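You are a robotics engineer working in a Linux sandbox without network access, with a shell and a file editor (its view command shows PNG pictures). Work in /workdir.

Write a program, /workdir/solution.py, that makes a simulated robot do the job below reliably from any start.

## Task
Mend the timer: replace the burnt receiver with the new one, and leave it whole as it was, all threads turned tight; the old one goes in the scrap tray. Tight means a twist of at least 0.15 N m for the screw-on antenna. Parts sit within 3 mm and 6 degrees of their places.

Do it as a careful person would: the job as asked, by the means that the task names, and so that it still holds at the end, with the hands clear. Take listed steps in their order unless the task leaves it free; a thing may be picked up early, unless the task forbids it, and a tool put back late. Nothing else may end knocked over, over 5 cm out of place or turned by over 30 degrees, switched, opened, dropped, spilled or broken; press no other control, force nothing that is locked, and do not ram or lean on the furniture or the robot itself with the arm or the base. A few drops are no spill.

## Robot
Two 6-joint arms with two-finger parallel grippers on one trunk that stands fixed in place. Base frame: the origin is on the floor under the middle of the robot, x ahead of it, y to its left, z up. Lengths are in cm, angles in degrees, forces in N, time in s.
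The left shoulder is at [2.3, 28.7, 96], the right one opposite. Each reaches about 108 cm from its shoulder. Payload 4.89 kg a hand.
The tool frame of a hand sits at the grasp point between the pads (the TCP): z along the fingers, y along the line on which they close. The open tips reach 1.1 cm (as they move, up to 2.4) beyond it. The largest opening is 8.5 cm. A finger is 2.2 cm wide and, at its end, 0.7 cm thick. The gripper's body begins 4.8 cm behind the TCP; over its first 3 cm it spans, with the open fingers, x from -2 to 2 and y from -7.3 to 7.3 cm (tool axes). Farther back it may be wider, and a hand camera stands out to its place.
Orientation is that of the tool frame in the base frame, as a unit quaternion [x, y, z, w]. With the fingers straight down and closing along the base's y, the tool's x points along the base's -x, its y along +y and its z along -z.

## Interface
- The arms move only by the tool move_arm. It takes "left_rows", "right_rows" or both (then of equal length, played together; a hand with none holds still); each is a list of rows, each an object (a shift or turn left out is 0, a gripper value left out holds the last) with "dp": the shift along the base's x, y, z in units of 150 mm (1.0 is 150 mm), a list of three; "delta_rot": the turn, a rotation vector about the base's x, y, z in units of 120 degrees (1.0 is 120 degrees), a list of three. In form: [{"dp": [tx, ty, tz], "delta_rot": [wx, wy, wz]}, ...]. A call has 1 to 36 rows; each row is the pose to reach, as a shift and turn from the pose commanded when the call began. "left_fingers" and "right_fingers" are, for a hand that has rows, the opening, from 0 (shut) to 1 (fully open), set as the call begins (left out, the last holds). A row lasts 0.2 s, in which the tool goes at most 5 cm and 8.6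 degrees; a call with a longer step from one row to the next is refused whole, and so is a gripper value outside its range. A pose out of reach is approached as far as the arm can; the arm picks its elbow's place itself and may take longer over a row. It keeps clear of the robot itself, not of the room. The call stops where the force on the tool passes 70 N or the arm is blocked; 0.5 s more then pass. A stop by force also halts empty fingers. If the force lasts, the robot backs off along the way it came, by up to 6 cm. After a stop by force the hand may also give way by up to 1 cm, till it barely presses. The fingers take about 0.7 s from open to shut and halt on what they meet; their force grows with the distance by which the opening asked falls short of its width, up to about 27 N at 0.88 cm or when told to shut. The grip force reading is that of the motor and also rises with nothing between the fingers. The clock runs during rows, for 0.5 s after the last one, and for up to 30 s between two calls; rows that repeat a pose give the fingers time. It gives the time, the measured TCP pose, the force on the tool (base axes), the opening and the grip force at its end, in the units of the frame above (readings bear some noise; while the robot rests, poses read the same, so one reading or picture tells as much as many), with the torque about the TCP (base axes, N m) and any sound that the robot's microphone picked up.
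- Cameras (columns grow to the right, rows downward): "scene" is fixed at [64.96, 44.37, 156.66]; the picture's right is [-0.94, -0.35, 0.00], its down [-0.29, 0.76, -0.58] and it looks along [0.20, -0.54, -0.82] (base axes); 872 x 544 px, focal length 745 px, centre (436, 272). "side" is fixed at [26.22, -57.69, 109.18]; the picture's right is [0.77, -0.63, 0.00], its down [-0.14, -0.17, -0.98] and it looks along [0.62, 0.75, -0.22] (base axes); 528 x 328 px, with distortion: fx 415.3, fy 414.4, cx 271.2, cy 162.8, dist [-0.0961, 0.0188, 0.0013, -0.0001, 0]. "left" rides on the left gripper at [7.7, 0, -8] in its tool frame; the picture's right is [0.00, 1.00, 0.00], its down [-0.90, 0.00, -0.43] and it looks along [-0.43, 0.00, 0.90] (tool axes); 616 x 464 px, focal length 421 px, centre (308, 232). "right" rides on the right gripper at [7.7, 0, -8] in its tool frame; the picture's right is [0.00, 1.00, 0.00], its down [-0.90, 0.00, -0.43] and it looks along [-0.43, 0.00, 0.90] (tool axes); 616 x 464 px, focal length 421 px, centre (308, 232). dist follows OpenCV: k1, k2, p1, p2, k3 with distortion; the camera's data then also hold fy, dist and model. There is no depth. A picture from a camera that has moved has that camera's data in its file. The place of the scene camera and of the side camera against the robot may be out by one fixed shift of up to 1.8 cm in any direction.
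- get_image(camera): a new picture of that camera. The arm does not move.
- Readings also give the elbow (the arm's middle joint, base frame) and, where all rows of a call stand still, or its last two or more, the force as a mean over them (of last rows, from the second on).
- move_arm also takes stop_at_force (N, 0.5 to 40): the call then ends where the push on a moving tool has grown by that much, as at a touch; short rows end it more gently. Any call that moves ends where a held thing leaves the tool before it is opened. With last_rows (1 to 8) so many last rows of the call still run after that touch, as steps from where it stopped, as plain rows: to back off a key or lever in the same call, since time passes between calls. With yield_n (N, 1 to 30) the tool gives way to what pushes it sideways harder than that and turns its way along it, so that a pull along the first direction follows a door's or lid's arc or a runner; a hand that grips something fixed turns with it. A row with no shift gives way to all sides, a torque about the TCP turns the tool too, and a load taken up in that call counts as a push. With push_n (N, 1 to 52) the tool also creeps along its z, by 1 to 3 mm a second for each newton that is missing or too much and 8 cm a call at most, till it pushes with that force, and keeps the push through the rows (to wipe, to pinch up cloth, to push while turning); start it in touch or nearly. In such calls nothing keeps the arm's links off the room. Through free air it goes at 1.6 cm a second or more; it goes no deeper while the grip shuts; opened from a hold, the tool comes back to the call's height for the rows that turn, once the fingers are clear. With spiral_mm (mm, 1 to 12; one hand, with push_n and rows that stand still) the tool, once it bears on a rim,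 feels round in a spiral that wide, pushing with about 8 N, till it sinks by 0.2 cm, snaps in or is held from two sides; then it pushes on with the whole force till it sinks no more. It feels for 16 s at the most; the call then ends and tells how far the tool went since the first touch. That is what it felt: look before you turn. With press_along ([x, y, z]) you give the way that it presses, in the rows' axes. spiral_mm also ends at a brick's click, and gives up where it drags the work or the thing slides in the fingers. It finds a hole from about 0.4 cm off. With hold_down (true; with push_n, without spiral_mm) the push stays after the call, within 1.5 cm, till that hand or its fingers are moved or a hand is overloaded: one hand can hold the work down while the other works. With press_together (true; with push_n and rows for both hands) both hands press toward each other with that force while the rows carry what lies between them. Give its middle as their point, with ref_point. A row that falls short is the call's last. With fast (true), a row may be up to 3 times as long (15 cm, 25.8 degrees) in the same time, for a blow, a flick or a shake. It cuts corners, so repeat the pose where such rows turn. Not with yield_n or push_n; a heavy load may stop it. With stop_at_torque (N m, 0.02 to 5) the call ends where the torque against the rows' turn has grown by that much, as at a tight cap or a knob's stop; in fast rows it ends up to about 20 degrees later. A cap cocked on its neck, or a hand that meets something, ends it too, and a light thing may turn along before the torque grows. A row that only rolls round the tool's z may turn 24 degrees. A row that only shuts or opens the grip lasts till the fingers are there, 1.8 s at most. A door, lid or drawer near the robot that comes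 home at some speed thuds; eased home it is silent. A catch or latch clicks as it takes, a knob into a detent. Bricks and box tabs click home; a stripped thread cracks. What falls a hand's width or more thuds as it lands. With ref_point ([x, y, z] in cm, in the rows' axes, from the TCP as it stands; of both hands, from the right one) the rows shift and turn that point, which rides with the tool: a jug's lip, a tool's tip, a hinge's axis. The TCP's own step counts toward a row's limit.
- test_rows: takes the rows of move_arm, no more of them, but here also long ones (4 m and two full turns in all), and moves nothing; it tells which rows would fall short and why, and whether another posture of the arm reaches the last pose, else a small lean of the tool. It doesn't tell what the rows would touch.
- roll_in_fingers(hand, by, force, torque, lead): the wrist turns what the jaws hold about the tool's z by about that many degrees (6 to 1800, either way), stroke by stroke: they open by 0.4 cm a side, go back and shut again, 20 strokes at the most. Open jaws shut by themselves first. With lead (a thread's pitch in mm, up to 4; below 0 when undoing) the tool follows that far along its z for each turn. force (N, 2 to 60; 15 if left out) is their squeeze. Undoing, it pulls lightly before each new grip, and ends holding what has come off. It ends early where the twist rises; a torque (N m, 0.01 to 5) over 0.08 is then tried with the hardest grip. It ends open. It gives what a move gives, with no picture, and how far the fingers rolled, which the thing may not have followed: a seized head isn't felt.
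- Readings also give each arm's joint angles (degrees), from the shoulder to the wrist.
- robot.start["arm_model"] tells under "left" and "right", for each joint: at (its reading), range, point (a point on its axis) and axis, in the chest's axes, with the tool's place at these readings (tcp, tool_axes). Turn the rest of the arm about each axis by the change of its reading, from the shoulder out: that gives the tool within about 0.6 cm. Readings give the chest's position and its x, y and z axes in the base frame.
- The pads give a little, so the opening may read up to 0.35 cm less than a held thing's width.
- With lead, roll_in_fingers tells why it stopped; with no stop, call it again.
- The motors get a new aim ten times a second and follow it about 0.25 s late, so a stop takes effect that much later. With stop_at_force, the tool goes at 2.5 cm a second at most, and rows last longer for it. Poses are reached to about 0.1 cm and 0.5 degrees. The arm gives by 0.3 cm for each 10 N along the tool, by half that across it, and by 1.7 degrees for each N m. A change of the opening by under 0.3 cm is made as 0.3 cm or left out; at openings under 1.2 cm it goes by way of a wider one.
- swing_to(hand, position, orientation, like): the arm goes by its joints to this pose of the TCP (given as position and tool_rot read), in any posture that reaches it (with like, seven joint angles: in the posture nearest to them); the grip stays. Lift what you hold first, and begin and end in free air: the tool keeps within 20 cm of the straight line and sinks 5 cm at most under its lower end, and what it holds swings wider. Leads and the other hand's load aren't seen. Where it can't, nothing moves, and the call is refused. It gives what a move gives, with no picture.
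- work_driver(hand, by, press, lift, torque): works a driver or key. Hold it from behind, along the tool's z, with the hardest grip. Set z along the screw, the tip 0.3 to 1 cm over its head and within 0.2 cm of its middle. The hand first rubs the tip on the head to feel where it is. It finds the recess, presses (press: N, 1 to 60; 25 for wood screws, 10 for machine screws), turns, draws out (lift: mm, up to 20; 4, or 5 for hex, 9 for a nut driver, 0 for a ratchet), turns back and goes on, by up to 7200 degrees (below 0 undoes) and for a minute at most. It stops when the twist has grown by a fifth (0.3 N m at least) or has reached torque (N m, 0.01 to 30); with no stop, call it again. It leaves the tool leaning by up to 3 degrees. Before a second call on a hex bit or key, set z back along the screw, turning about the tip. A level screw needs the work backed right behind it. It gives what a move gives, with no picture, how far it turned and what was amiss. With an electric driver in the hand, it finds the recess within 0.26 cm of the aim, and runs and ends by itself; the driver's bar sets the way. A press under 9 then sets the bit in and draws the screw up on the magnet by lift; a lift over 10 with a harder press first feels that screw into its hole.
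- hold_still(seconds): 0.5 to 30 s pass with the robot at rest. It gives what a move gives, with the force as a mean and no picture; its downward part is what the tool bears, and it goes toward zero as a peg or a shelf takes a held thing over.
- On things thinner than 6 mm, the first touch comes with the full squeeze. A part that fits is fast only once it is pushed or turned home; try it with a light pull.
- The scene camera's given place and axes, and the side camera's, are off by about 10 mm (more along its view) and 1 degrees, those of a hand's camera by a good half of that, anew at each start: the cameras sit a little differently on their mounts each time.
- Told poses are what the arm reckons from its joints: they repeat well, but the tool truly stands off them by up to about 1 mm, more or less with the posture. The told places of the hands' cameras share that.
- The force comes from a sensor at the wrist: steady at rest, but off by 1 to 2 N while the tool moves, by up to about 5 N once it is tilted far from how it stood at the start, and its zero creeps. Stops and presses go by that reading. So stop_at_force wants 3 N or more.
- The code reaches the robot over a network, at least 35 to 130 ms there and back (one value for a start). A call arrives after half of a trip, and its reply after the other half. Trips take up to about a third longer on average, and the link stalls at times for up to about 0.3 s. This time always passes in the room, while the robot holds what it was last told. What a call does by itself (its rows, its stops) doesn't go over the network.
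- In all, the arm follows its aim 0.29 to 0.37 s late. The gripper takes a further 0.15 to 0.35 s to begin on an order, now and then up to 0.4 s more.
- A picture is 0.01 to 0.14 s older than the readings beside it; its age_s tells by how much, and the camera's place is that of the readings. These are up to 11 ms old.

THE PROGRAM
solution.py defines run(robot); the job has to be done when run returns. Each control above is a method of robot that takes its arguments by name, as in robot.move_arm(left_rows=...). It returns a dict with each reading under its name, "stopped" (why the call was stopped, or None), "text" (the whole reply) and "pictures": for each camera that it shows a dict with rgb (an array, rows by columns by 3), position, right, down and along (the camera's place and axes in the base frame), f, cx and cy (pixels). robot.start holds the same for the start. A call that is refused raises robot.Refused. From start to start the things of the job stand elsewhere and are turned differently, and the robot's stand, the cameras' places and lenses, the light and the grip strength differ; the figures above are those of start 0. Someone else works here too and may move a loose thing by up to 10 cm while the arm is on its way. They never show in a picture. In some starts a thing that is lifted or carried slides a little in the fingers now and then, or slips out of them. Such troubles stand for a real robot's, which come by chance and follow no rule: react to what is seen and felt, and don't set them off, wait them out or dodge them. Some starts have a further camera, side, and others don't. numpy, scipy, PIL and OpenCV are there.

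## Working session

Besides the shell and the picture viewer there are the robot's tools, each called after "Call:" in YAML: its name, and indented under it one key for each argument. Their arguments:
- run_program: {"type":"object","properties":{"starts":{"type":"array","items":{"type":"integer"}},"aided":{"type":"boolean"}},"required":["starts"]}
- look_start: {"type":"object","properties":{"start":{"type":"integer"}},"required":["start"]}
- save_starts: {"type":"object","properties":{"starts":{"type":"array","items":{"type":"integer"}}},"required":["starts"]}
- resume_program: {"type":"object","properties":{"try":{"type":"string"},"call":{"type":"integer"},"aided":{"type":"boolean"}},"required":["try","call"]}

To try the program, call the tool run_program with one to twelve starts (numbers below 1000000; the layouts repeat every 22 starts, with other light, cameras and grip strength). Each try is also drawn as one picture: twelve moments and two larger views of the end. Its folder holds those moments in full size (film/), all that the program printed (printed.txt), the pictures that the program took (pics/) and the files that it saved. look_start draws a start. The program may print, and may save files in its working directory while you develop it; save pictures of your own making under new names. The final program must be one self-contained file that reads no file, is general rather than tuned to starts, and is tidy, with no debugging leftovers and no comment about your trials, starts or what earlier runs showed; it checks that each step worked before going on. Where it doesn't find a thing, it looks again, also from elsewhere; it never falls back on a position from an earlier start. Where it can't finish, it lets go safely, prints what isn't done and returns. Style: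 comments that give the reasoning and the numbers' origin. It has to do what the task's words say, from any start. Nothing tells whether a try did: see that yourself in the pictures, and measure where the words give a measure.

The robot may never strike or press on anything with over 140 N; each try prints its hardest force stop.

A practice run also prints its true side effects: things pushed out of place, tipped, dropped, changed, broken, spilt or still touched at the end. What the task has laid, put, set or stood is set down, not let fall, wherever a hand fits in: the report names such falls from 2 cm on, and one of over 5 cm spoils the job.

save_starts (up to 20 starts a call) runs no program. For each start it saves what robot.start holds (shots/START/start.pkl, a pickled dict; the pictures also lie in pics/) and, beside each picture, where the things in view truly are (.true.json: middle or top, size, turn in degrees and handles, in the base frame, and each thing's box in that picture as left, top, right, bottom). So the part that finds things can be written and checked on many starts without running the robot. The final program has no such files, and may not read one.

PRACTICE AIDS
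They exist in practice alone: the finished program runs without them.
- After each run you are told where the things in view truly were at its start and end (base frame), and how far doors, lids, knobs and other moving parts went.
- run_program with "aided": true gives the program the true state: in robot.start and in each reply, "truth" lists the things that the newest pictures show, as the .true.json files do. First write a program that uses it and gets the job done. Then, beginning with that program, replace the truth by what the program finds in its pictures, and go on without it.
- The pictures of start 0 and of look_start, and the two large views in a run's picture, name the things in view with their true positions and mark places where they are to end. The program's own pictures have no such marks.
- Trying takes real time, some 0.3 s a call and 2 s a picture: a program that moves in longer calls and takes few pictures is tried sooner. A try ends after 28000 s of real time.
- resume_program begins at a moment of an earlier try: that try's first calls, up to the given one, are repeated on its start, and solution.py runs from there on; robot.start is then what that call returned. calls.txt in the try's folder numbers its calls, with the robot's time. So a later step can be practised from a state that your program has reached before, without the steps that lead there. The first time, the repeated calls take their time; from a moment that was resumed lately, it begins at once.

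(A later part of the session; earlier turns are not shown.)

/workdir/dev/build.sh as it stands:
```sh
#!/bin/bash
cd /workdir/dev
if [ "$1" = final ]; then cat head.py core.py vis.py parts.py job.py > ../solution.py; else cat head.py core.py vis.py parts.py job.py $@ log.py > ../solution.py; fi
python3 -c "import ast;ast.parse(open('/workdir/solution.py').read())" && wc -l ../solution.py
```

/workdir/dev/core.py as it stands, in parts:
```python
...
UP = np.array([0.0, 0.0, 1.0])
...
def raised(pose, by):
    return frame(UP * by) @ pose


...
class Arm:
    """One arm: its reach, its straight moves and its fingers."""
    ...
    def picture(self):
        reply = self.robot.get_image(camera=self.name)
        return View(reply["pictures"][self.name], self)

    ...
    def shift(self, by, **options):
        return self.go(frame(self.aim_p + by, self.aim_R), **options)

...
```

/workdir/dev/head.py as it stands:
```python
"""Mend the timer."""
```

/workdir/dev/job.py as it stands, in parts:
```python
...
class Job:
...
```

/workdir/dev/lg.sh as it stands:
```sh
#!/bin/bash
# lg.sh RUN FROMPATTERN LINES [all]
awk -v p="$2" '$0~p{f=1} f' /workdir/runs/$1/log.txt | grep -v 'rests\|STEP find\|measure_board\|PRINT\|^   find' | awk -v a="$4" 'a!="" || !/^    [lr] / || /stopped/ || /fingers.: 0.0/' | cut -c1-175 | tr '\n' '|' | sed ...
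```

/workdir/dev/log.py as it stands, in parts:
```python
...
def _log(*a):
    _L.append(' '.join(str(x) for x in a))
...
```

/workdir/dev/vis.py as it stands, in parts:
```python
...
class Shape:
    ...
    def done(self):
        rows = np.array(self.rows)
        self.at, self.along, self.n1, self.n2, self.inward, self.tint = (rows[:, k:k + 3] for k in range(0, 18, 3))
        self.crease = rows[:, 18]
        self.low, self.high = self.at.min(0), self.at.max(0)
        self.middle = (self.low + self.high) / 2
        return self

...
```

```bash
cd /workdir/dev; ./lg.sh 026_start65 "STEP cover_off" 150 all | cut -c1-190 | awk '/STEP spot_burnt/{s=1} /STEP cover_on/{s=0} !s' | head -90
```

```text
STEP cover_off [] snap 0 call 81
    l #82 t160.3 n2  p[87.57 22.   85.03] e[ 0.09  0.   -0.02] F[-0.5  0.4  0.5] Mz0.01 w4.59  
    l #83 t164.3 n16 {'left_fingers': 0.94} p[87.58  6.28 86.02] e[ 0.08  0.08 -0.02] F[0.1 0.6 0.2] Mz-0.01 w8.0   [0]
   track cover at [87.49  5.   78.02] yaw -0.1 tilt 0.0 ERR [-0.01  0.    0.02] dyaw -0.1 truetilt 0 share 1.00 0.0s
    l #85 t168.0 n10 {'top_at_force': 5} p[87.46  4.99 79.5 ] e[ 0.04  0.07 -0.04] F[-0.3  0.4  0.2] Mz0.01 w8.0   [1]
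   track cover at [87.52  5.05 78.03] yaw -0.0 tilt 0.0 ERR [0.02 0.05 0.03] dyaw -0.0 truetilt 0 share 1.00 0.0s
    l #87 t170.4 n1 {'left_fingers': 0.0} p[87.46  4.99 79.54] e[ 0.04  0.07 -0.  ] F[-0.3  0.   0.7] Mz-0.02 w5.61  
   take left hold [-0.32 -0.    1.48] grip [-8.  8. 90.] 8.0 share 0.00 0.0s
    l #88 t173.9 n14 {'top_at_force': 15} p[87.45  4.96 86.27] e[ 0.03  0.04 -0.07] F[ 0.2 -0.1 -0.4] Mz-0.02 w5.61  
    l #89 t177.1 n12  p[75.54  0.06 83.61] e[0.06 0.04 0.05] F[-0.1  0.3  1.3] Mz0.01 w4.53 stopped in row 12 (left hand): the held thing left the tool; the commanded pose is 
  !! put Astray the cover slipped out share 0.00
STEP cover_off [] snap 1 call 89
    l #90 t178.6 n1  p[75.54  0.05 85.18] e[ 0.   -0.01 -0.02] F[ 0.4 -0.1 -0.4] Mz-0.02 w0.0  
    l #91 t182.4 n15 {'left_fingers': 1.0} p[76.11 -0.32 96.64] e[-0.03  0.03 -0.01] F[-0.2  0.2  0.6] Mz0.01 w8.49   [2]
    l #93 t185.1 n9 {'left_fingers': 1.0} p[72.87 -4.29 93.34] e[ 0.02  0.04 -0.01] F[-0.9  0.1  0.2] Mz-0.02 w8.53   [3]
    l #95 t187.8 n9 {'left_fingers': 1.0} p[77.91  0.64 94.02] e[-0.01 -0.02 -0.03] F[0.8 0.7 0.6] Mz0.02 w8.49   [4]
    l #97 t190.5 n9 {'left_fingers': 1.0} p[72.08  3.86 93.33] e[-0.05  0.02 -0.02] F[0.1 0.3 0.3] Mz0.01 w8.53   [5]
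   inspect cover spot [75.92  0.06 75.44] -> share 0.98 at [75.5   0.07 76.63] z [-0. -0.  1.] share 0.99 18.7s
    l #99 t212.1 n10  p[52.03 33.59 98.34] e[ 0.01 -0.02 -0.06] F[0.1 0.  1. ] Mz-0.02 w8.53  
    r #100 t215.9 n15 {'ight_fingers': 0.94} p[75.47  0.17 84.97] e[-0.01  0.1  -0.07] F[ 0.1  0.8 -0.4] Mz0.0 w8.03   [6]
   track cover at [75.48  0.15 76.6 ] yaw -0.5 tilt 0.1 ERR [-0.02  0.05 -0.  ] dyaw -0.5 truetilt 0 share 1.00 0.0s
    r #102 t219.7 n10 {'top_at_force': 5} p[75.49  0.08 78.14] e[-0.    0.04 -0.03] F[ 0.1  0.5 -0.1] Mz0.02 w8.03   [7]
   track cover at [75.48  0.26 76.61] yaw -0.7 tilt 0.1 ERR [-0.02  0.16  0.01] dyaw -0.7 truetilt 0 share 0.93 0.0s
    r #104 t221.0 n2 {'top_at_force': 5} p[75.45  0.29 78.17] e[-0.03  0.06  0.03] F[-0.2  0.2 -0.4] Mz0.02 w8.03  
    r #105 t223.2 n1 {'ight_fingers': 0.0} p[75.45  0.29 78.18] e[-0.03  0.06  0.04] F[-0.1 -0.1  1. ] Mz0.09 w5.61  
   take right hold [0.03 0.   1.57] grip [ 0.  0. 90.] 8.0 share 0.00 0.0s
    r #106 t226.7 n14 {'top_at_force': 15} p[75.42  0.29 84.86] e[-0.06  0.06 -0.08] F[ 0.1  0.1 -1.8] Mz0.01 w5.61  
    r #107 t227.8 n2  p[75.49  0.12 83.57] e[ 0.01  0.02 -0.04] F[ 0.2  0.5 -1.2] Mz0.02 w5.61   [8]
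   measure_hold hold [ 0.13 -0.    1.56] cover at [75.49 -0.01 82.01] yaw -0.1 tilt 0.4 ERR [-0.01  0.09  0.01] dyaw -0.1 truetilt 1 share 0.79 0.2s
    r #109 t231.4 n14 {'top_at_force': 3.5} p[75.48  0.24 78.17] e[0.   0.04 1.27] F[0.2 0.5 0. ] Mz0.03 w5.61 stopped in row 13 (right hand): the force on the tool changed by
    r #110 t232.7 n1 {'ight_fingers': 0.94} p[75.48  0.24 78.17] e[0. 0. 0.] F[-0.   0.4 -0.2] Mz0.02 w8.03  
    r #111 t234.7 n6  p[75.46  0.25 84.89] e[-0.04  0.01  0.02] F[-0.2  0.3 -0.8] Mz0.01 w8.03   [9]
   track cover at [75.49  0.07 76.62] yaw -0.2 tilt 0.0 ERR [-0.01  0.07  0.02] dyaw -0.2 truetilt 0 share 1.00 0.0s
   put done share 1.00 0.3s
STEP cover_on [] snap 5 call 161
    l #162 t311.5 n16 {'left_fingers': 0.94} p[75.54  1.25 85.16] e[ 0.05  0.02 -0.04] F[ 0.8  0.1 -0.1] Mz-0.01 w8.03   [28]
   track cover at [75.49  0.04 76.63] yaw 0.2 tilt 0.0 ERR [-0.01  0.04  0.03] dyaw 0.2 truetilt 0 share 1.00 0.0s
    l #164 t315.5 n10 {'top_at_force': 5} p[75.51 -0.   78.09] e[ 0.07 -0.02 -0.07] F[0.  0.5 0.5] Mz0.0 w8.03   [29]
   track cover at [75.48  0.03 76.61] yaw 0.2 tilt 0.0 ERR [-0.02  0.03  0.01] dyaw 0.2 truetilt 0 share 1.00 0.0s
    l #166 t317.6 n1 {'left_fingers': 0.0} p[75.51  0.01 78.11] e[ 0.07 -0.01 -0.05] F[0.  0.6 1.9] Mz-0.09 w5.61  
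   take left hold [-0.29  0.    1.47] grip [-8.  8. 90.] 8.0 share 0.00 0.0s
    l #167 t321.2 n14 {'top_at_force': 15} p[75.45  0.02 84.87] e[ 0.01 -0.   -0.09] F[ 0.3 -0.2 -0.1] Mz0.0 w5.61  
    l #168 t323.8 n9  p[87.6   4.93 89.64] e[ 0.07 -0.03 -0.1 ] F[ 0.   0.8 -0.3] Mz0.01 w5.61   [30]
   measure_hold hold [-0.28 -0.01  1.47] cover at [87.61  4.96 88.15] yaw 0.2 tilt 0.2 ERR [0.01 0.06 0.05] dyaw 0.2 truetilt 0 share 0.81 0.1s
    l #170 t326.4 n8 {'top_at_force': 5} p[87.49  4.99 86.03] e[ 0.03 -0.   -0.09] F[ 0.3  0.1 -0.5] Mz0.0 w5.61  
    l #171 t329.3 n10 {'top_at_force': 5} p[87.51  4.98 81.04] e[ 0.02  0.02 -0.06] F[ 0.3 -0.1 -0.1] Mz0.01 w5.61   [31]
   measure_hold hold [-0.28 -0.01  1.48] cover at [87.52  5.   79.53] yaw -0.3 tilt 0.1 ERR [0.02 0.1  0.03] dyaw -0.3 truetilt 0 share 1.00 0.2s
    l #173 t330.9 n3 {'top_at_force': 5} p[87.52  4.96 80.71] e[ 0.02  0.02 -0.09] F[0.4 0.4 0.4] Mz0.0 w5.61  
    l #174 t333.1 n7 {'top_at_force': 8} p[87.51  4.96 79.52] e[0.01 0.02 0.42] F[0.6 0.7 1.3] Mz0.03 w5.61 stopped in row 7 (left hand): the force on the tool changed by as m
    l #175 t334.4 n1 {'left_fingers': 0.94} p[87.51  4.95 79.52] e[ 0.   -0.01  0.  ] F[0.9 0.7 1.2] Mz-0.03 w8.0  
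    l #176 t336.3 n6  p[87.57  6.14 86.13] e[0.05 0.02 0.01] F[0.4 0.3 0.5] Mz-0.02 w8.0  
    l #177 t339.9 n14 {'left_fingers': 1.0} p[86.34  4.45 93.56] e[ 0.05 -0.02 -0.01] F[0.5 0.6 0.2] Mz0.0 w8.53   [32]
   cover_on RESULT cover at [87.52  4.95 78.03] yaw -0.3 tilt 0.1 ERR [0.02 0.05 0.03] dyaw -0.3 truetilt 0 share 1.00 0.7s
STEP antenna_on [] snap 6 call 178
    l #179 t342.1 n6 {'left_fingers': 0.54} p[87.6  22.02 85.09] e[ 0.03 -0.    0.05] F[ 0.1 -0.4  0.6] Mz0.0 w4.59   [33]
   track antenna at [87.57 22.02 75.99] yaw -0.3 tilt 0.0 ERR [ 0.07  0.02 -0.01] dyaw -16.3 truetilt 0 share 0.80 0.0s
    l #181 t343.6 n3  p[87.59 22.03 82.24] e[ 0.02  0.01 -0.  ] F[-0.6  0.4  0.4] Mz0.01 w4.59   [34]
   track antenna at [87.54 22.02 76.  ] yaw -0.3 tilt 0.0 ERR [ 0.04  0.02 -0.  ] dyaw -16.3 truetilt 0 share 0.84 0.0s
    l #183 t347.0 n8 {'top_at_force': 5} p[87.51 22.03 76.65] e[-0.01  0.01 -0.  ] F[-1.2 -0.1  0.6] Mz0.02 w4.59   [35]
   track antenna at [87.57 22.04 76.  ] yaw -0.4 tilt 0.0 ERR [ 0.07  0.04 -0.  ] dyaw -16.4 truetilt 0 share 0.73 0.0s
    l #185 t348.7 n1 {'left_fingers': 0.0} p[87.51 22.03 76.67] e[-0.01  0.01  0.02] F[-1.  -0.1  0.8] Mz0.01 w2.76  
   take left hold [-0.06  0.    0.66] grip [0. 0. 0.] 4.6 share 0.00 0.0s
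    l #186 t350.0 n3 {'top_at_force': 8} p[87.58 22.06 77.81] e[ 0.06  0.04 -0.04] F[0.1 0.1 0.5] Mz0.0 w2.76  
    l #187 t353.4 n13  p[87.46  5.02 88.32] e[-0.01  0.03 -0.02] F[-0.4  0.4  0.3] Mz0.01 w2.76   [36]
   measure_hold hold [-0.03 -0.    0.63] antenna at [87.49  5.02 87.68] yaw -0.3 tilt 0.1 ERR [ 0.09  0.02 -0.02] dyaw -16.3 truetilt 0 share 0.48 0.2s
    l #189 t355.8 n7 {'top_at_force': 5} p[87.59  4.94 85.56] e[ 0.08 -0.01  0.02] F[0.1 0.3 0.7] Mz0.0 w2.76   [37]
   measure_hold hold [-0.05 -0.01  0.66] antenna at [87.65  4.93 84.89] yaw -0.3 tilt 0.2 ERR [ 0.05  0.03 -0.01] dyaw -16.3 truetilt 0 share 0.69 0.2s
    l #191 t357.4 n3 {'top_at_force': 5} p[87.47  4.98 84.59] e[ 0.07 -0.03 -0.03] F[-0.3  0.2  1.3] Mz0.02 w2.76  
    l #192 t359.5 n7 {'top_at_force': 4} p[87.5   5.01 83.73] e[ 0.1  -0.01  0.16] F[ 0.2 -0.2  1.2] Mz-0.02 w2.76 stopped in row 7 (left hand): the force on the tool changed 
    l #193 t367.1 n3 {'push_n': 10, 'spiral_mm': 5, 'press_along': ''} p[87.5   5.   83.72] e[ 0.   -0.01 -0.01] F[-0.6 -0.9  8.3] Mz0.01 w2.76 stopped in row 3 (left hand): i
    l #194 t368.6 n4 {'op_at_torque': 0.12} p[87.5   4.99 83.71] e[ 0.   -0.01 -0.01] F[-1.9  2.4  3.6] Mz0.04 w2.76  
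    l #195 t369.7 n2  p[87.51  4.99 83.71] e[ 0.01 -0.01 -0.31] F[-5.   2.6 -0.1] Mz0.02 w2.76  
    l #196 t370.6 n1  p[87.51  4.99 83.71] e[ 0.01 -0.01 -0.01] F[-5.2  2.8  3.2] Mz0.01 w2.76  
    l #197 t372.4 n1 {'left_fingers': 0.49} p[87.5   5.   83.71] e[ 0.    0.   -0.01] F[ 0.  -0.4  1. ] Mz0.02 w4.19  
    l #198 t373.3 n1  p[87.5   5.   83.71] e[ 0.    0.   -0.01] F[ 0.1 -0.5  1. ] Mz0.02 w4.19  
    l #199 t374.3 n1 {'left_fingers': 0.49} p[87.5   5.   83.71] e[ 0.    0.   -0.01] F[-0.  -0.4  1. ] Mz0.02 w4.19  
    l #200 t376.8 n9  p[87.57  4.95 83.25] e[ 0.04 -0.03 -0.07] F[-0.8  0.3  0.3] Mz0.01 w4.19  
    l #201 t378.5 n1 {'left_fingers': 0.0} p[87.56  4.94 83.27] e[ 0.03 -0.04 -0.05] F[-0.9  0.2  0.5] Mz0.01 w2.76  
    l #202 t383.2 n20 {'op_at_torque': 0.12} p[87.59  5.   83.22] e[ 0.06  0.02 -0.02] F[-3.   2.6  2.9] Mz0.02 w2.76  
    l #203 t384.6 n1 {'left_fingers': 0.49} p[87.61  4.92 83.22] e[ 0.08 -0.06 -0.02] F[-1.1  0.9  1.2] Mz0.0 w4.19  
    l #204 t388.2 n14  p[87.58  4.92 83.29] e[ 0.05 -0.06 -0.03] F[-0.1  0.8  0.8] Mz0.0 w4.19  
    l #205 t390.4 n1 {'left_fingers': 0.0} p[87.59  4.93 83.24] e[ 0.06 -0.05 -0.08] F[-0.7  0.4  0.9] Mz0.0 w2.76  
    l #206 t395.1 n20 {'op_at_torque': 0.12} p[87.6   5.03 83.18] e[ 0.07  0.05 -0.06] F[-2.5  2.7  0.6] Mz0.02 w2.76  
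    l #207 t396.4 n1 {'left_fingers': 0.49} p[87.64  4.93 83.15] e[ 0.11 -0.05 -0.09] F[-0.7  1.1  0.7] Mz0.0 w4.19  
    l #208 t400.0 n14  p[87.61  4.94 83.27] e[ 0.08 -0.04 -0.05] F[-0.1  0.7  0.1] Mz-0.01 w4.19  
    l #209 t402.1 n1 {'left_fingers': 0.0} p[87.59  4.9  83.29] e[ 0.06 -0.08 -0.03] F[-1.  -0.3  0.6] Mz-0.03 w2.73  
    l #210 t407.7 n20 {'op_at_torque': 0.12} p[87.65  5.03 83.24] e[ 0.12  0.05 -0.  ] F[1.  2.9 2.9] Mz0.02 w2.73  
    l #211 t409.0 n1 {'left_fingers': 0.49} p[87.57  4.93 83.15] e[ 0.04 -0.05 -0.09] F[0.2 1.  1. ] Mz0.02 w4.19  
    l #212 t412.6 n14  p[87.55  4.93 83.21] e[ 0.02 -0.05 -0.11] F[ 0.5 -0.5  0.1] Mz0.01 w4.19  
    l #213 t414.5 n1 {'left_fingers': 0.0} p[87.56  4.94 83.23] e[ 0.03 -0.04 -0.09] F[ 0.8 -0.   0.6] Mz0.0 w2.76  
```

```bash
cd /workdir/dev; cat > h_slide.py <<'EOF'

def _HOOK():
    rng=np.random.default_rng(int(abs(_tm.time()*1000))%100000)
    S=dict(d=0,blind=0,pick=None); done=set()
    of=Arm.fingers; op=Job.pick; ot=Job.take; om=Job.measure_hold
    def pick(J,A,t,g):
        step=_SNAP[-1]['step']; S['d']=0; S['blind']=0
        if step not in done:
            done.add(step)
            S['pick']={'cover':rng.uniform(1,2.3),'antenna':rng.uniform(.5,1.8)}.get(t.name,rng.uniform(.4,1.0))
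        try: return op(J,A,t,g)
        finally: S['pick']=None
    def fingers(A,o):
        if o==0 and S['pick']:
            S['d'],S['pick']=S['pick'],None; A.shift(UP*S['d'],step=.8)
        return of(A,o)
    def take(J,A,t,g):
        ot(J,A,t,g)
        if S['d']:
            A.hold=np.linalg.inv(A.pose)@raised(A.pose@A.hold,S['d']); S['blind']=int(rng.integers(0,{'cover_off':2,'burnt_out':2,'new_in':4}.get(_SNAP[-1]['step'],3)))
            _log('INJECT slide',t.name,round(S['d'],2),'blind',S['blind']); S['d']=0
    def measure_hold(J,A):
        if S['blind']>0:
            S['blind']-=1; _log('   (blind)'); return A.picture()
        return om(J,A)
    Arm.fingers=fingers; Job.pick=pick; Job.take=take; Job.measure_hold=measure_hold
EOF
./build.sh h_slide.py
```

```text
1826 ../solution.py
```

Call:
run_program:
  starts: [65,14,1,4,8,12,17,20]
  aided: true

```text
start 65: the program ran to its end; ended at 330 s after 190 calls; force stops 0; side effects: none; picture: runs/027_start65/film.png
truly, at the start (base frame, cm): timer cover middle [87.5, 5.0, 78.0], turned -90.0 degrees; receiver middle [77.6, 16.1, 76.7], turned -85.0 degrees; screw-on antenna middle [87.5, 5.0, 82.6], turned -90.0 degrees; scrap tray top [87.0, -14.0, 74.4], turned -90.0 degrees; card holder middle [77.6, 16.1, 74.7], turned -85.0 degrees; knurled nut middle [77.0, 47.7, 74.6], turned -90.0 degrees; knurled nut middle [77.0, 53.3, 74.6], turned -90.0 degrees; contact board middle [85.5, 50.5, 74.8], turned -96.0 degrees; lap timer leaflet middle [103.5, 11.8, 87.3], turned -91.0 degrees
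truly, at the end (base frame, cm): timer cover middle [87.5, 5.0, 78.0], turned -90.0 degrees; receiver middle [87.5, 2.4, 78.1], turned -90.0 degrees; screw-on antenna middle [87.5, 5.0, 83.1], turned -45.0 degrees; burnt receiver middle [86.5, -15.2, 74.8], turned -119.0 degrees; scrap tray top [87.0, -14.0, 74.4], turned -90.0 degrees; knurled nut middle [77.0, 47.7, 74.6], turned -90.0 degrees; card holder middle [77.6, 16.1, 74.7], turned -85.0 degrees; knurled nut middle [77.0, 53.3, 74.6], turned -90.0 degrees; contact board middle [85.5, 50.5, 74.8], turned -96.0 degrees
[] ['Stopped, since row 1 steps farther than a row can; not']

start 14: the program ran to its end; ended at 416 s after 227 calls; force stops 0; side effects: none; picture: runs/027_start14/film.png
truly, at the start (base frame, cm): timer cover middle [69.0, -47.7, 78.0], turned -135.0 degrees; receiver middle [73.4, -32.3, 76.7], turned -129.0 degrees; screw-on antenna middle [69.0, -47.7, 82.6], turned -135.0 degrees; scrap tray top [59.6, -42.3, 74.4], turned 92.0 degrees; scrap tray middle [59.6, -42.3, 75.2], turned 92.0 degrees; lap timer leaflet middle [78.2, -61.7, 87.3], turned -129.0 degrees; card holder middle [73.4, -32.3, 74.7], turned -129.0 degrees
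truly, at the end (base frame, cm): timer cover middle [69.0, -47.7, 78.0], turned -135.0 degrees; receiver middle [67.1, -49.5, 78.1], turned -135.0 degrees; screw-on antenna middle [69.0, -47.7, 82.6], turned -104.0 degrees; burnt receiver middle [59.1, -43.1, 74.8], turned -115.0 degrees; scrap tray top [59.6, -42.3, 74.4], turned 92.0 degrees; scrap tray middle [59.6, -42.3, 75.2], turned 92.0 degrees; card holder middle [73.4, -32.3, 74.7], turned -129.0 degrees; lap timer leaflet middle [78.2, -61.7, 87.3], turned -129.0 degrees
['cover_on Astray the cover did not go down share 1.00'] ['The timer is mended.']

start 1: the program ran to its end; ended at 485 s after 243 calls; force stops 0; side effects: none; picture: runs/027_start1/film.png
truly, at the start (base frame, cm): timer cover middle [77.5, 0.0, 78.0], turned -90.0 degrees; receiver middle [74.6, 16.3, 76.7], turned -80.0 degrees; screw-on antenna middle [77.5, 0.0, 82.6], turned -90.0 degrees; scrap tray top [83.1, -14.0, 74.4], turned 170.0 degrees; card holder middle [74.6, 16.3, 74.7], turned -80.0 degrees; knurled nut middle [67.0, 42.7, 74.6], turned -90.0 degrees; knurled nut middle [67.0, 48.3, 74.6], turned -90.0 degrees; scrap tray middle [83.1, -14.0, 75.2], turned 170.0 degrees; contact board middle [75.5, 45.5, 74.8], turned -96.0 degrees
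truly, at the end (base frame, cm): timer cover middle [77.5, 0.0, 78.0], turned -90.0 degrees; receiver middle [77.5, 5.8, 78.1], turned -90.0 degrees; receiver middle [77.5, 2.6, 78.1], turned -90.0 degrees; receiver middle [77.5, -2.6, 78.1], turned -90.0 degrees; receiver middle [77.5, -5.8, 78.1], turned -90.0 degrees; screw-on antenna middle [77.5, 0.0, 82.6], turned -15.0 degrees; burnt receiver middle [84.0, -13.7, 74.8], turned -45.0 degrees; scrap tray top [83.1, -14.0, 74.4], turned 170.0 degrees; knurled nut middle [67.0, 42.7, 74.6], turned -90.0 degrees; knurled nut middle [67.0, 48.3, 74.6], turned -90.0 degrees; contact board middle [75.5, 45.5, 74.8], turned -96.0 degrees; card holder middle [74.6, 16.3, 74.7], turned -80.0 degrees; cell spacer middle [86.0, 45.5, 74.6], turned -86.0 degrees; scrap tray middle [83.1, -14.0, 75.2], turned 170.0 degrees
['track Astray the cover is not where it was share 0.02'] ['The timer is mended.']

start 4: the program ran to its end; ended at 447 s after 246 calls; force stops 0; side effects: none; picture: runs/027_start4/film.png
truly, at the start (base frame, cm): timer cover middle [87.5, 5.0, 78.0], turned -90.0 degrees; receiver middle [76.0, 24.9, 76.7], turned -78.0 degrees; screw-on antenna middle [87.5, 5.0, 82.6], turned -90.0 degrees; scrap tray top [87.0, -14.0, 74.4], turned -90.0 degrees; scrap tray middle [87.0, -14.0, 75.2], turned -90.0 degrees
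truly, at the end (base frame, cm): timer cover middle [87.5, 4.9, 78.0], turned -90.0 degrees; receiver middle [87.5, 2.4, 78.1], turned -90.0 degrees; screw-on antenna middle [87.5, 5.0, 82.6], turned -15.0 degrees; burnt receiver middle [86.4, -15.2, 74.8], turned -121.0 degrees; scrap tray top [87.0, -14.0, 74.4], turned -90.0 degrees; card holder middle [76.0, 24.9, 74.7], turned -78.0 degrees; knurled nut middle [77.0, 47.7, 74.6], turned -90.0 degrees
[] ['The timer is mended.']

start 8: the program ran to its end; ended at 344 s after 193 calls; force stops 0; side effects: none; picture: runs/027_start8/film.png
truly, at the start (base frame, cm): timer cover middle [87.5, 0.0, 78.0], turned -90.0 degrees; receiver middle [93.3, 15.3, 76.7], turned -115.0 degrees; screw-on antenna middle [87.5, 0.0, 82.6], turned -90.0 degrees; scrap tray top [87.0, -19.0, 74.4], turned -90.0 degrees; scrap tray middle [87.0, -19.0, 75.2], turned -90.0 degrees
truly, at the end (base frame, cm): timer cover middle [87.5, 0.0, 78.0], turned -90.0 degrees; receiver middle [87.5, -2.6, 78.1], turned -90.0 degrees; screw-on antenna middle [87.5, 0.0, 83.1], turned -47.0 degrees; burnt receiver middle [86.9, -20.2, 74.8], turned -92.0 degrees; scrap tray top [87.0, -19.0, 74.4], turned -90.0 degrees; knurled nut middle [77.0, 42.7, 74.6], turned -90.0 degrees; knurled nut middle [77.0, 48.3, 74.6], turned -90.0 degrees
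[] ['Stopped, since row 1 steps farther than a row can; not']

start 12: the program ran to its end; ended at 465 s after 251 calls; force stops 0; side effects: none; picture: runs/027_start12/film.png
truly, at the start (base frame, cm): timer cover middle [77.5, 10.0, 78.0], turned -90.0 degrees; receiver middle [68.1, 22.4, 76.7], turned -80.0 degrees; screw-on antenna middle [77.5, 10.0, 82.6], turned -90.0 degrees; scrap tray top [78.8, -5.6, 74.4], turned -172.0 degrees; scrap tray middle [78.8, -5.6, 75.2], turned -172.0 degrees; card holder middle [68.1, 22.4, 74.7], turned -80.0 degrees; knurled nut middle [67.0, 52.7, 74.6], turned -90.0 degrees
truly, at the end (base frame, cm): timer cover middle [77.5, 9.9, 78.0], turned -90.0 degrees; receiver middle [77.5, 7.4, 78.1], turned -90.0 degrees; screw-on antenna middle [77.5, 10.0, 82.6], turned -21.0 degrees; burnt receiver middle [77.5, -5.4, 74.8], turned -95.0 degrees; scrap tray top [78.8, -5.6, 74.4], turned -172.0 degrees; card holder middle [68.1, 22.4, 74.7], turned -80.0 degrees; knurled nut middle [67.0, 52.7, 74.6], turned -90.0 degrees; knurled nut middle [67.0, 58.3, 74.6], turned -90.0 degrees; contact board middle [75.5, 55.5, 74.8], turned -96.0 degrees
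['cover_on Astray the cover slipped out share 1.00'] ['The timer is mended.']

start 17: the program ran to its end; ended at 423 s after 233 calls; force stops 0; side effects: none; picture: runs/027_start17/film.png
truly, at the start (base frame, cm): timer cover middle [82.5, 5.0, 78.0], turned -90.0 degrees; receiver middle [92.5, 25.6, 76.7], turned -99.0 degrees; screw-on antenna middle [82.5, 5.0, 82.6], turned -90.0 degrees; scrap tray top [82.0, -14.0, 74.4], turned -90.0 degrees; scrap tray middle [82.0, -14.0, 75.2], turned -90.0 degrees
truly, at the end (base frame, cm): timer cover middle [82.5, 5.0, 78.0], turned -90.0 degrees; receiver middle [82.5, 2.4, 78.1], turned -90.0 degrees; screw-on antenna middle [82.5, 5.0, 82.6], turned -17.0 degrees; burnt receiver middle [81.6, -14.6, 74.8], turned -117.0 degrees; scrap tray top [82.0, -14.0, 74.4], turned -90.0 degrees; knurled nut middle [72.0, 47.7, 74.6], turned -90.0 degrees; knurled nut middle [72.0, 53.3, 74.6], turned -90.0 degrees; scrap tray middle [82.0, -14.0, 75.2], turned -90.0 degrees
[] ['The timer is mended.']

start 20: the program ran to its end; ended at 435 s after 232 calls; force stops 0; side effects: none; picture: runs/027_start20/film.png
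truly, at the start (base frame, cm): timer cover middle [77.5, 15.0, 78.0], turned -90.0 degrees; receiver middle [82.0, 35.9, 76.7], turned -92.0 degrees; screw-on antenna middle [77.5, 15.0, 82.6], turned -90.0 degrees; scrap tray top [77.0, -4.0, 74.4], turned -90.0 degrees; knurled nut middle [67.0, 57.7, 74.6], turned -90.0 degrees; knurled nut middle [67.0, 63.3, 74.6], turned -90.0 degrees; card holder middle [82.0, 35.9, 74.7], turned -92.0 degrees; contact board middle [75.5, 60.5, 74.8], turned -96.0 degrees; scrap tray middle [77.0, -4.0, 75.2], turned -90.0 degrees; cell spacer middle [86.0, 60.5, 74.6], turned -86.0 degrees
truly, at the end (base frame, cm): timer cover middle [77.6, 15.0, 78.0], turned -90.0 degrees; receiver middle [77.5, 12.4, 78.1], turned -89.0 degrees; screw-on antenna middle [77.5, 15.0, 82.6], turned -22.0 degrees; burnt receiver middle [77.4, -3.4, 74.8], turned -114.0 degrees; scrap tray top [77.0, -4.0, 74.4], turned -90.0 degrees; knurled nut middle [67.0, 57.7, 74.6], turned -90.0 degrees; card holder middle [82.0, 35.9, 74.7], turned -92.0 degrees; knurled nut middle [67.0, 63.3, 74.6], turned -90.0 degrees
[] ['The timer is mended.']
```

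```bash
cd /workdir/dev; for s in 65 8; do echo == $s; awk '/STEP antenna_on/{f=1} f' ../runs/027_start$s/log.txt | cut -c1-230 | tail -22; done
```

```text
== 65
INJECT slide antenna 1.74 blind 1
    l #174 t305.1 n3 {'top_at_force': 8} p[87.56 22.1  79.68] e[ 0.01 -0.02 -0.  ] F[-0.4  0.7  0.1] Mz0.0 w2.76  
    l #175 t308.3 n12  p[87.42  4.97 88.29] e[-0.05 -0.02 -0.06] F[0.5 0.9 0.5] Mz0.01 w2.76  
   (blind)
   pic 45
    l #177 t310.6 n7 {'top_at_force': 5} p[87.51  5.01 85.45] e[-0.01 -0.01 -0.11] F[ 0.2 -0.3 -0.5] Mz-0.01 w2.76  
   pic 46
   measure_hold hold [ 0.03 -0.    2.3 ] antenna at [87.48  5.01 83.14] yaw -0.1 tilt 0.0 ERR [-0.02  0.01  0.04] dyaw -15.1 truetilt 0 share 0.79 0.2s
    l #179 t312.0 n3 {'top_at_force': 5} p[87.51  5.   85.45] e[-0.01 -0.   -0.94] F[0.2 0.4 0.3] Mz0.0 w2.76 stopped in row 3 (left hand): the force on the tool changed by as much as was asked; the commanded pose now li 
    l #180 t313.3 n3 {'top_at_force': 4} p[87.51  5.01 85.45] e[0.   0.01 0.26] F[-1.   0.8  4.2] Mz0.04 w2.76  
    l #181 t318.0 n3 {'push_n': 10, 'spiral_mm': 5, 'press_along': ''} p[87.48  5.01 85.44] e[-0.03  0.01  0.25] F[-1.4  0.6  8.6] Mz0.02 w2.76 stopped in row 3 (left hand): it sank and bears again, or is held from two sides; the 
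    l #182 t319.5 n4 {'op_at_torque': 0.12} p[87.49  5.01 85.43] e[ 0.01  0.   -0.01] F[-0.6 -0.2  0.4] Mz0.04 w2.76  
    l #183 t320.6 n2  p[87.49  5.01 85.43] e[ 0.01  0.   -0.31] F[-0.8  0.4 -7.3] Mz0.03 w2.76  
    l #184 t321.6 n1  p[87.49  5.01 85.43] e[ 0.01  0.   -0.01] F[-1.7  0.6 -1.5] Mz0.04 w2.76  
    l #185 t322.9 n1 {'left_fingers': 0.49} p[87.5   5.01 85.44] e[0.02 0.   0.  ] F[-0.5  0.3  0. ] Mz0.02 w4.25  
    l #186 t323.9 n1  p[87.47  5.02 85.43] e[-0.01  0.01 -0.01] F[0.1 0.8 0.3] Mz0.01 w4.25  
    l #187 t324.8 n1 {'left_fingers': 0.49} p[87.48  5.06 85.47] e[0.   0.05 0.03] F[0.5 0.9 0.5] Mz0.01 w4.25  
    l #188 t324.8 n9  p[87.48  5.06 85.47] e[-0.    0.07  2.14] F[0.5 0.9 0.5] Mz0.01 w4.25  
PRINT Stopped, since row 1 steps farther than a row can; nothing moved. Not done: screwing the antenna tight.
STEP leave [] snap 7 call 188
    l #189 t326.1 n2  p[87.41  5.01 88.94] e[-0.07  0.    0.06] F[ 0.  -0.4  0.2] Mz0.0 w4.25  
    l #190 t330.1 n12  p[52.08 33.56 98.42] e[ 0.06 -0.05  0.02] F[0.  0.3 0.2] Mz0.0 w4.25  
== 8
INJECT slide antenna 1.46 blind 0
    l #177 t317.7 n3 {'top_at_force': 8} p[81.48 14.93 79.34] e[-0.02 -0.01 -0.08] F[-0.3  0.  -0.6] Mz0.01 w2.75  
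    l #178 t320.8 n12  p[87.46 -0.01 88.19] e[ 0.03 -0.05 -0.14] F[-0.4  0.5 -0.2] Mz0.02 w2.75  
   pic 45
   measure_hold hold [0.02 0.01 2.05] antenna at [87.54 -0.04 86.13] yaw 0.1 tilt 3.0 ERR [-0.06  0.06 -0.07] dyaw -12.9 truetilt 3 share 0.56 0.2s
    l #180 t322.6 n4 {'top_at_force': 5} p[87.44  0.02 86.82] e[-0.01 -0.06 -0.13] F[ 0.5 -0.4  0. ] Mz0.02 w2.75  
   pic 46
   measure_hold hold [0.   0.02 2.09] antenna at [87.5  -0.01 84.73] yaw 0.3 tilt 2.4 ERR [ 0.   -0.01 -0.07] dyaw -12.7 truetilt 2 share 0.68 0.1s
    l #182 t324.2 n3 {'top_at_force': 5} p[87.46  0.08 85.99] e[-0.02  0.   -0.08] F[ 0.5 -0.3 -0.2] Mz0.02 w2.75  
    l #183 t326.1 n7 {'top_at_force': 4} p[87.48  0.01 85.08] e[-0.02 -0.01  0.17] F[ 2.1 -0.1  0. ] Mz0.01 w2.75 stopped in row 6 (left hand): the force on the tool changed by as much as was asked; the commanded pose now li 
    l #184 t332.4 n3 {'push_n': 10, 'spiral_mm': 5, 'press_along': ''} p[87.47  0.01 85.08] e[-0.01  0.    0.  ] F[-0.1  1.   7.4] Mz0.02 w2.75 stopped in row 3 (left hand): it sank and bears again, or is held from two sides; the 
    l #185 t334.0 n4 {'op_at_torque': 0.12} p[87.47  0.01 85.07] e[ 0.    0.   -0.01] F[ 0.6 -1.   0.1] Mz0.05 w2.75  
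    l #186 t335.1 n2  p[87.48  0.01 85.07] e[ 0.01  0.   -0.31] F[-1.  -0.2 -7.3] Mz0.03 w2.75  
    l #187 t336.0 n1  p[87.47  0.01 85.07] e[ 0.    0.   -0.01] F[-0.9 -0.4 -2. ] Mz0.02 w2.75  
    l #188 t337.4 n1 {'left_fingers': 0.49} p[87.47  0.01 85.08] e[0. 0. 0.] F[-0.2 -0.4 -0.4] Mz0.03 w4.24  
    l #189 t338.3 n1  p[87.47  0.01 85.07] e[ 0.    0.   -0.01] F[ 0.  -0.4  0.1] Mz0.03 w4.24  
    l #190 t339.2 n1 {'left_fingers': 0.49} p[87.47  0.01 85.07] e[ 0.    0.   -0.01] F[ 0.1 -0.5 -0.1] Mz0.02 w4.24  
    l #191 t339.2 n9  p[87.47  0.01 85.07] e[ 0.01 -0.03  1.88] F[ 0.1 -0.5 -0.1] Mz0.02 w4.24  
PRINT Stopped, since row 1 steps farther than a row can; nothing moved. Not done: screwing the antenna tight.
STEP leave [] snap 7 call 191
    l #192 t340.5 n2  p[87.49 -0.02 88.64] e[ 0.02 -0.03 -0.1 ] F[ 0.3  0.  -1. ] Mz0.0 w4.19  
    l #193 t344.0 n13  p[ 51.99  33.59 102.7 ] e[-0.01 -0.01 -0.03] F[ 0.5 -0.7  0.1] Mz0.02 w4.19  
```

```bash
cd /workdir/dev; for s in 14 12; do echo == $s; ./lg.sh 027_start$s "STEP cover_on" 32 all| awk '/STEP antenna_on/{exit} 1'; done; grep -h "INJECT\|measure_hold" ../runs/027_start*/log.txt | grep -A1 INJECT | grep -v '^--' | sed 's/hold \[.*\] \([a-z]*\) \(receiver \)*at .* ERR/\1 ERR/' | cut -c1-110 | paste - - | cut -c1-170 | head -50
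```

```text
== 14
STEP cover_on [] snap 6 call 136
    r #137 t237.8 n18 {'ight_fingers': 0.94} p[ 50.55 -57.74  85.04] e[-0.02 -0.03 -0.02] F[-0.1  0.5 -0.1] Mz0.0 w8.05   [33]
   track cover at [ 50.56 -57.67  76.62] yaw -44.9 tilt 0.0 ERR [-0.04 -0.07  0.02] dyaw 0.1 truetilt 0 share 1.00 0.0s
    r #139 t241.8 n10 {'top_at_force': 5} p[ 50.6  -57.7   78.05] e[ 0.03 -0.07 -0.09] F[-0.1  0.3  0.6] Mz0.0 w8.05   [34]
   track cover at [ 50.59 -57.67  76.61] yaw -44.9 tilt 0.0 ERR [-0.01 -0.07  0.01] dyaw 0.1 truetilt 0 share 1.00 0.0s
    r #141 t243.5 n4  p[ 50.59 -57.68  80.34] e[ 0.02 -0.05 -0.06] F[-0.1 -0.2 -0.1] Mz-0.02 w8.05  
    r #142 t245.4 n1 {'ight_fingers': 0.0} p[ 50.6  -57.66  80.33] e[ 0.03 -0.03 -0.07] F[-0.3  0.3 -0.2] Mz-0.08 w5.61  
   take right hold [0.01 0.   3.72] grip [ 0.  0. 90.] 8.0 share 0.00 0.0s
INJECT slide cover 2.25 blind 2
    r #143 t248.9 n14 {'top_at_force': 15} p[ 50.58 -57.66  87.13] e[ 0.01 -0.03 -0.07] F[-0.1 -0.2 -1.3] Mz0.0 w5.61  
    r #144 t252.1 n12  p[ 68.92 -47.74  89.65] e[-0.02 -0.   -0.08] F[-0.4  0.1 -0.6] Mz-0.01 w5.61  
   (blind) [35]
    r #146 t254.7 n8 {'top_at_force': 5} p[ 69.01 -47.75  85.91] e[ 0.06 -0.01 -0.09] F[-0.2  0.4 -0.3] Mz0.0 w5.61  
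    r #147 t257.4 n10 {'top_at_force': 5} p[ 68.89 -47.74  81.71] e[ 0.01 -0.02  0.69] F[-0.2  0.3  0.5] Mz-0.01 w5.61 stopped in row 10 (right hand): the force on the tool ch
   (blind) [36]
    r #149 t260.4 n10 {'top_at_force': 15} p[ 68.86 -47.74  86.3 ] e[-0.03  0.    0.08] F[-0.4 -0.5 -1.1] Mz-0.02 w5.61  
  !! cover_on Astray the cover did not go down share 1.00
STEP cover_on [] snap 7 call 149
    r #150 t261.7 n3  p[ 68.95 -47.76  89.76] e[ 0.01 -0.02  0.03] F[ 0.   0.1 -1.1] Mz-0.01 w5.61   [37]
   measure_hold hold [ 0.01 -0.01  3.74] cover at [ 68.95 -47.77  86.02] yaw -45.0 tilt 0.1 ERR [ 0.05 -0.07  0.02] dyaw -0.0 truetilt 0 share 1.00 0.1s
    r #152 t263.6 n4 {'top_at_force': 5} p[ 68.93 -47.76  88.15] e[ 0.02 -0.04 -0.01] F[-0.2  0.3 -0.4] Mz0.01 w5.61  
    r #153 t266.5 n10 {'top_at_force': 5} p[ 68.88 -47.72  83.23] e[-0.02 -0.03  0.03] F[ 0.4  0.3 -0.7] Mz-0.01 w5.61   [38]
   measure_hold hold [ 0.01 -0.01  3.73] cover at [ 68.91 -47.74  79.5 ] yaw -45.5 tilt 0.4 ERR [ 0.01 -0.04 -0.  ] dyaw 0.5 truetilt 0 share 1.00 0.1s
    r #155 t268.0 n3 {'top_at_force': 5} p[ 68.97 -47.74  82.87] e[ 0.03 -0.03  0.01] F[-0.1  0.  -0.5] Mz0.01 w5.61  
    r #156 t270.1 n7 {'top_at_force': 8} p[ 68.95 -47.74  81.73] e[ 0.01 -0.03  0.57] F[-0.5 -0.1  1.8] Mz-0.03 w5.61 stopped in row 7 (right hand): the force on the tool chan
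    r #157 t271.4 n1 {'ight_fingers': 0.94} p[ 68.94 -47.74  81.73] e[-0.01  0.    0.  ] F[-0.2 -0.1  0.3] Mz0.0 w8.05  
    r #158 t273.3 n6  p[ 68.99 -47.73  88.34] e[ 0.02  0.02 -0.09] F[-0.2  0.1 -0.6] Mz0.0 w8.05  
    r #159 t276.9 n14 {'ight_fingers': 1.0} p[ 68.54 -46.82  92.58] e[0.07 0.06 0.01] F[ 0.  -0.2 -0.7] Mz-0.01 w8.51   [39]
   cover_on RESULT cover at [ 68.92 -47.69  77.99] yaw -45.0 tilt 0.1 ERR [-0.08  0.01 -0.01] dyaw 0.0 truetilt 0 share 1.00 0.4s
== 12
STEP cover_on [] snap 6 call 146
    l #147 t251.5 n10  p[ 52.    33.59 102.67] e[-0.02 -0.02 -0.02] F[0.3 0.  0.4] Mz-0.03 w8.52  
    r #148 t255.2 n15 {'ight_fingers': 0.94} p[66.47  6.06 85.19] e[-0.01  0.02  0.01] F[-0.1 -1.   0.3] Mz0.0 w8.04   [36]
   track cover at [66.47  6.07 76.75] yaw -0.0 tilt 0.0 ERR [-0.03 -0.03  0.15] dyaw -0.0 truetilt 0 share 1.00 0.0s
    r #150 t259.1 n10 {'top_at_force': 5} p[66.49  6.04 78.26] e[ 0.01 -0.01  0.03] F[ 0.3 -0.6 -0.1] Mz0.01 w8.04   [37]
   track cover at [66.47  6.09 76.77] yaw -0.1 tilt 0.0 ERR [-0.03 -0.01  0.17] dyaw -0.1 truetilt 0 share 1.00 0.0s
    r #152 t260.7 n4  p[66.5   6.03 80.16] e[ 0.02 -0.02  0.01] F[ 0.1 -0.6 -0.3] Mz0.0 w8.04  
    r #153 t262.8 n1 {'ight_fingers': 0.0} p[66.5   6.04 80.17] e[ 0.02 -0.01  0.02] F[ 0.2 -0.7 -0.2] Mz0.02 w5.59  
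   take right hold [-0.06  0.    3.4 ] grip [ 0.  0. 90.] 8.0 share 0.00 0.0s
INJECT slide cover 1.91 blind 1
    r #154 t264.8 n14 {'top_at_force': 15} p[66.46  6.02 83.54] e[-0.02 -0.03 -3.41] F[-0.1 -0.7  0.2] Mz-0.01 w2.93 stopped in row 8 (right hand): the held thing left the too
  !! cover_on Astray the cover slipped out share 1.00
STEP cover_on [] snap 7 call 154
    r #155 t265.7 n1  p[66.46  6.03 85.18] e[0.   0.01 0.  ] F[ 0.6 -1.1 -0.2] Mz-0.01 w0.0  
    r #156 t269.2 n14  p[ 51.99 -33.62  98.64] e[-0.01 -0.03  0.03] F[-0.2 -0.4 -0.7] Mz-0.01 w0.0  
    l #157 t271.7 n9 {'left_fingers': 1.0} p[67.25  5.93 97.05] e[ 0.01 -0.1  -0.14] F[ 0.2 -0.2  0. ] Mz-0.03 w8.52   [38]
    l #159 t274.3 n9 {'left_fingers': 1.0} p[62.77  1.82 93.86] e[ 0.05 -0.03 -0.08] F[ 0.8  0.3 -0.1] Mz0.01 w8.52   [39]
    l #161 t276.9 n9 {'left_fingers': 1.0} p[70.14  5.83 94.15] e[-0.05 -0.04 -0.11] F[-0.1 -0.8  0.2] Mz-0.08 w8.52   [40]
    l #163 t279.6 n9 {'left_fingers': 1.0} p[62.75  9.92 93.87] e[ 0.07 -0.04 -0.07] F[0.8 0.2 0.2] Mz-0.04 w8.52   [41]
   inspect cover spot [66.1   5.92 75.58] -> share 0.99 at [65.73  5.93 76.71] z [ 0. -0.  1.] share 1.00 14.8s
    l #165 t296.5 n7  p[ 51.97  33.62 102.61] e[-0.05  0.01 -0.08] F[ 0.1 -0.6  0. ] Mz-0.02 w8.52  
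    r #166 t300.0 n14 {'ight_fingers': 0.94} p[65.74  5.96 85.16] e[-0.01  0.04 -0.02] F[ 0.5 -0.4 -0.2] Mz0.0 w8.09   [42]
   track cover at [65.66  5.94 76.73] yaw -0.7 tilt 0.1 ERR [-0.04  0.04  0.13] dyaw 0.3 truetilt 0 share 1.00 0.0s
    r #168 t303.9 n10 {'top_at_force': 5} p[65.64  5.89 78.23] e[-0.03 -0.01 -0.02] F[ 0.3 -0.2  0.3] Mz0.02 w8.09   [43]
   track cover at [65.7   5.97 76.74] yaw -0.6 tilt 0.1 ERR [-0.    0.07  0.14] dyaw 0.4 truetilt 0 share 0.98 0.0s
    r #170 t306.1 n1 {'ight_fingers': 0.0} p[65.64  5.88 78.26] e[-0.03 -0.02  0.01] F[ 0.2 -0.7  0.3] Mz0.02 w5.59  
   take right hold [-0.08 -0.    1.52] grip [ 0.  0. 90.] 8.0 share 0.00 0.0s
    r #171 t309.6 n14 {'top_at_force': 15} p[65.67  5.92 85.06] e[-0.    0.02  0.01] F[ 0.8 -0.8 -1.2] Mz-0.01 w5.59  
    r #172 t311.9 n8  p[77.53  9.95 89.91] e[0.02 0.06 0.01] F[-0.3 -0.8 -0.9] Mz-0.02 w5.59   [44]
   measure_hold hold [-0.07 -0.    1.53] cover at [77.53 10.03 88.38] yaw -0.1 tilt 0.1 ERR [-0.07  0.03  0.18] dyaw -0.1 truetilt 0 share 1.00 0.2s
    r #174 t314.6 n8 {'top_at_force': 5} p[77.46  9.89 86.14] e[-0.03  0.05  0.03] F[-0.2 -0.8 -0.6] Mz-0.01 w5.59  
    r #175 t317.5 n10 {'top_at_force': 5} p[77.59  9.84 81.13] e[ 0.05 -0.01  0.04] F[ 0.1 -0.2 -0.5] Mz0.0 w5.59   [45]
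INJECT slide cover 1.04 blind 0	   measure_hold cover ERR [-0.01  0.01  0.12] dyaw 0.1 truetilt 0 share 0.96 0.2s
INJECT slide burnt receiver 0.79 blind 1	   measure_hold burnt ERR [-0.02  0.02  0.1 ] dyaw 0.1 truetilt 0 share 0.58 0.2s
INJECT slide new receiver 0.53 blind 3	   measure_hold cover ERR [0.04 0.07 0.01] dyaw 0.1 truetilt 0 share 0.99 0.2s
INJECT slide antenna 1.1 blind 1	   measure_hold antenna ERR [ 0.06 -0.01 -0.01] dyaw -12.9 truetilt 0 share 0.70 0.1s
INJECT slide cover 1.29 blind 0	   measure_hold cover ERR [-0.07 -0.01  0.17] dyaw -0.0 truetilt 0 share 1.00 0.2s
INJECT slide burnt receiver 0.72 blind 1	   measure_hold burnt ERR [-0.03 -0.09  0.18] dyaw 0.3 truetilt 1 share 0.58 0.2s
INJECT slide new receiver 0.74 blind 2	   measure_hold new ERR [ 0.06 -0.06  0.04] dyaw -0.3 truetilt 1 share 0.77 0.1s
INJECT slide cover 1.91 blind 1	   measure_hold cover ERR [-0.07  0.03  0.18] dyaw -0.1 truetilt 0 share 1.00 0.2s
INJECT slide antenna 1.11 blind 1	   measure_hold antenna ERR [ 0.06 -0.01  0.06] dyaw -14.0 truetilt 0 share 0.68 0.1s
INJECT slide cover 1.5 blind 1	   measure_hold cover ERR [-0.    0.    0.01] dyaw 0.1 truetilt 0 share 1.00 0.2s
INJECT slide burnt receiver 0.77 blind 1	   measure_hold burnt ERR [-0.05  0.02  0.02] dyaw 0.1 truetilt 0 share 0.74 0.1s
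INJECT slide new receiver 0.49 blind 2	   measure_hold new ERR [-0.01 -0.12 -0.07] dyaw -0.5 truetilt 0 share 0.94 0.1s
INJECT slide cover 2.25 blind 2	   measure_hold cover ERR [ 0.05 -0.07  0.02] dyaw -0.0 truetilt 0 share 1.00 0.1s
INJECT slide antenna 0.57 blind 2	   measure_hold antenna ERR [ 0.08 -0.08 -0.11] dyaw -16.4 truetilt 1 share 0.74 0.2s
INJECT slide cover 1.31 blind 0	   measure_hold cover ERR [-0.04 -0.07 -0.03] dyaw 0.5 truetilt 0 share 0.87 0.2s
INJECT slide burnt receiver 0.66 blind 1	INJECT slide new receiver 0.64 blind 2
   measure_hold new ERR [-0.13 -0.06 -0.04] dyaw -0.3 truetilt 1 share 0.78 0.1s	INJECT slide cover 1.2 blind 2
   measure_hold cover ERR [-0.01 -0.04 -0.06] dyaw 0.5 truetilt 0 share 0.89 0.1s	INJECT slide antenna 0.84 blind 0
   measure_hold antenna ERR [-0.07 -0.04 -0.08] dyaw -15.8 truetilt 0 share 0.58 0.2s	INJECT slide cover 1.19 blind 0
   measure_hold cover ERR [-0.02  0.05 -0.03] dyaw -0.0 truetilt 0 share 0.84 0.2s	INJECT slide burnt receiver 0.45 blind 0
   measure_hold burnt ERR [-0.07  0.11  0.01] dyaw 0.0 truetilt 0 share 0.69 0.1s	INJECT slide new receiver 0.62 blind 0
   measure_hold new ERR [ 0.04  0.13 -0.05] dyaw -0.2 truetilt 1 share 0.91 0.1s	INJECT slide cover 1.27 blind 0
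   measure_hold cover ERR [-0.03  0.14 -0.  ] dyaw 0.2 truetilt 0 share 0.84 0.1s	INJECT slide antenna 1.29 blind 0
   measure_hold antenna ERR [-0.03  0.1   0.  ] dyaw -11.1 truetilt 0 share 0.58 0.2s	INJECT slide cover 1.79 blind 0
   measure_hold cover ERR [-0.05  0.   -0.01] dyaw -0.4 truetilt 0 share 1.00 0.2s	INJECT slide burnt receiver 0.62 blind 0
   measure_hold burnt ERR [ 0.   -0.04  0.09] dyaw -0.3 truetilt 0 share 0.78 0.2s	INJECT slide new receiver 0.91 blind 2
   measure_hold new ERR [ 0.   -0.   -0.06] dyaw 0.1 truetilt 1 share 0.82 0.1s	INJECT slide cover 1.7 blind 2
   measure_hold cover ERR [0.02 0.04 0.04] dyaw 0.1 truetilt 0 share 1.00 0.1s	INJECT slide antenna 0.72 blind 0
   measure_hold antenna ERR [-0.   -0.03  0.01] dyaw -15.1 truetilt 0 share 0.52 0.1s	INJECT slide cover 1.13 blind 1
   measure_hold cover ERR [-0.01  0.05  0.08] dyaw 0.5 truetilt 0 share 1.00 0.2s	INJECT slide burnt receiver 0.82 blind 0
   measure_hold burnt ERR [-0.06 -0.01  0.12] dyaw 0.1 truetilt 0 share 0.75 0.1s	INJECT slide new receiver 0.63 blind 3
INJECT slide cover 1.44 blind 2	   measure_hold cover ERR [0.04 0.01 0.08] dyaw 0.3 truetilt 0 share 1.00 0.1s
INJECT slide antenna 1.74 blind 1	   measure_hold antenna ERR [-0.02  0.01  0.04] dyaw -15.1 truetilt 0 share 0.79 0.2s
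INJECT slide cover 1.77 blind 1	   measure_hold cover ERR [-0.03 -0.03  0.03] dyaw 0.1 truetilt 1 share 1.00 0.2s
INJECT slide burnt receiver 0.51 blind 0	   measure_hold burnt ERR [-0.04 -0.03  0.02] dyaw -0.1 truetilt 0 share 0.69 0.1s
INJECT slide new receiver 0.96 blind 1	   measure_hold new ERR [-0.02  0.03 -0.13] dyaw -0.5 truetilt 1 share 0.80 0.1s
INJECT slide cover 1.54 blind 2	   measure_hold cover ERR [ 0.   -0.06  0.06] dyaw 0.2 truetilt 0 share 1.00 0.2s
INJECT slide antenna 1.46 blind 0	   measure_hold antenna ERR [-0.06  0.06 -0.07] dyaw -12.9 truetilt 3 share 0.56 0.2s
```

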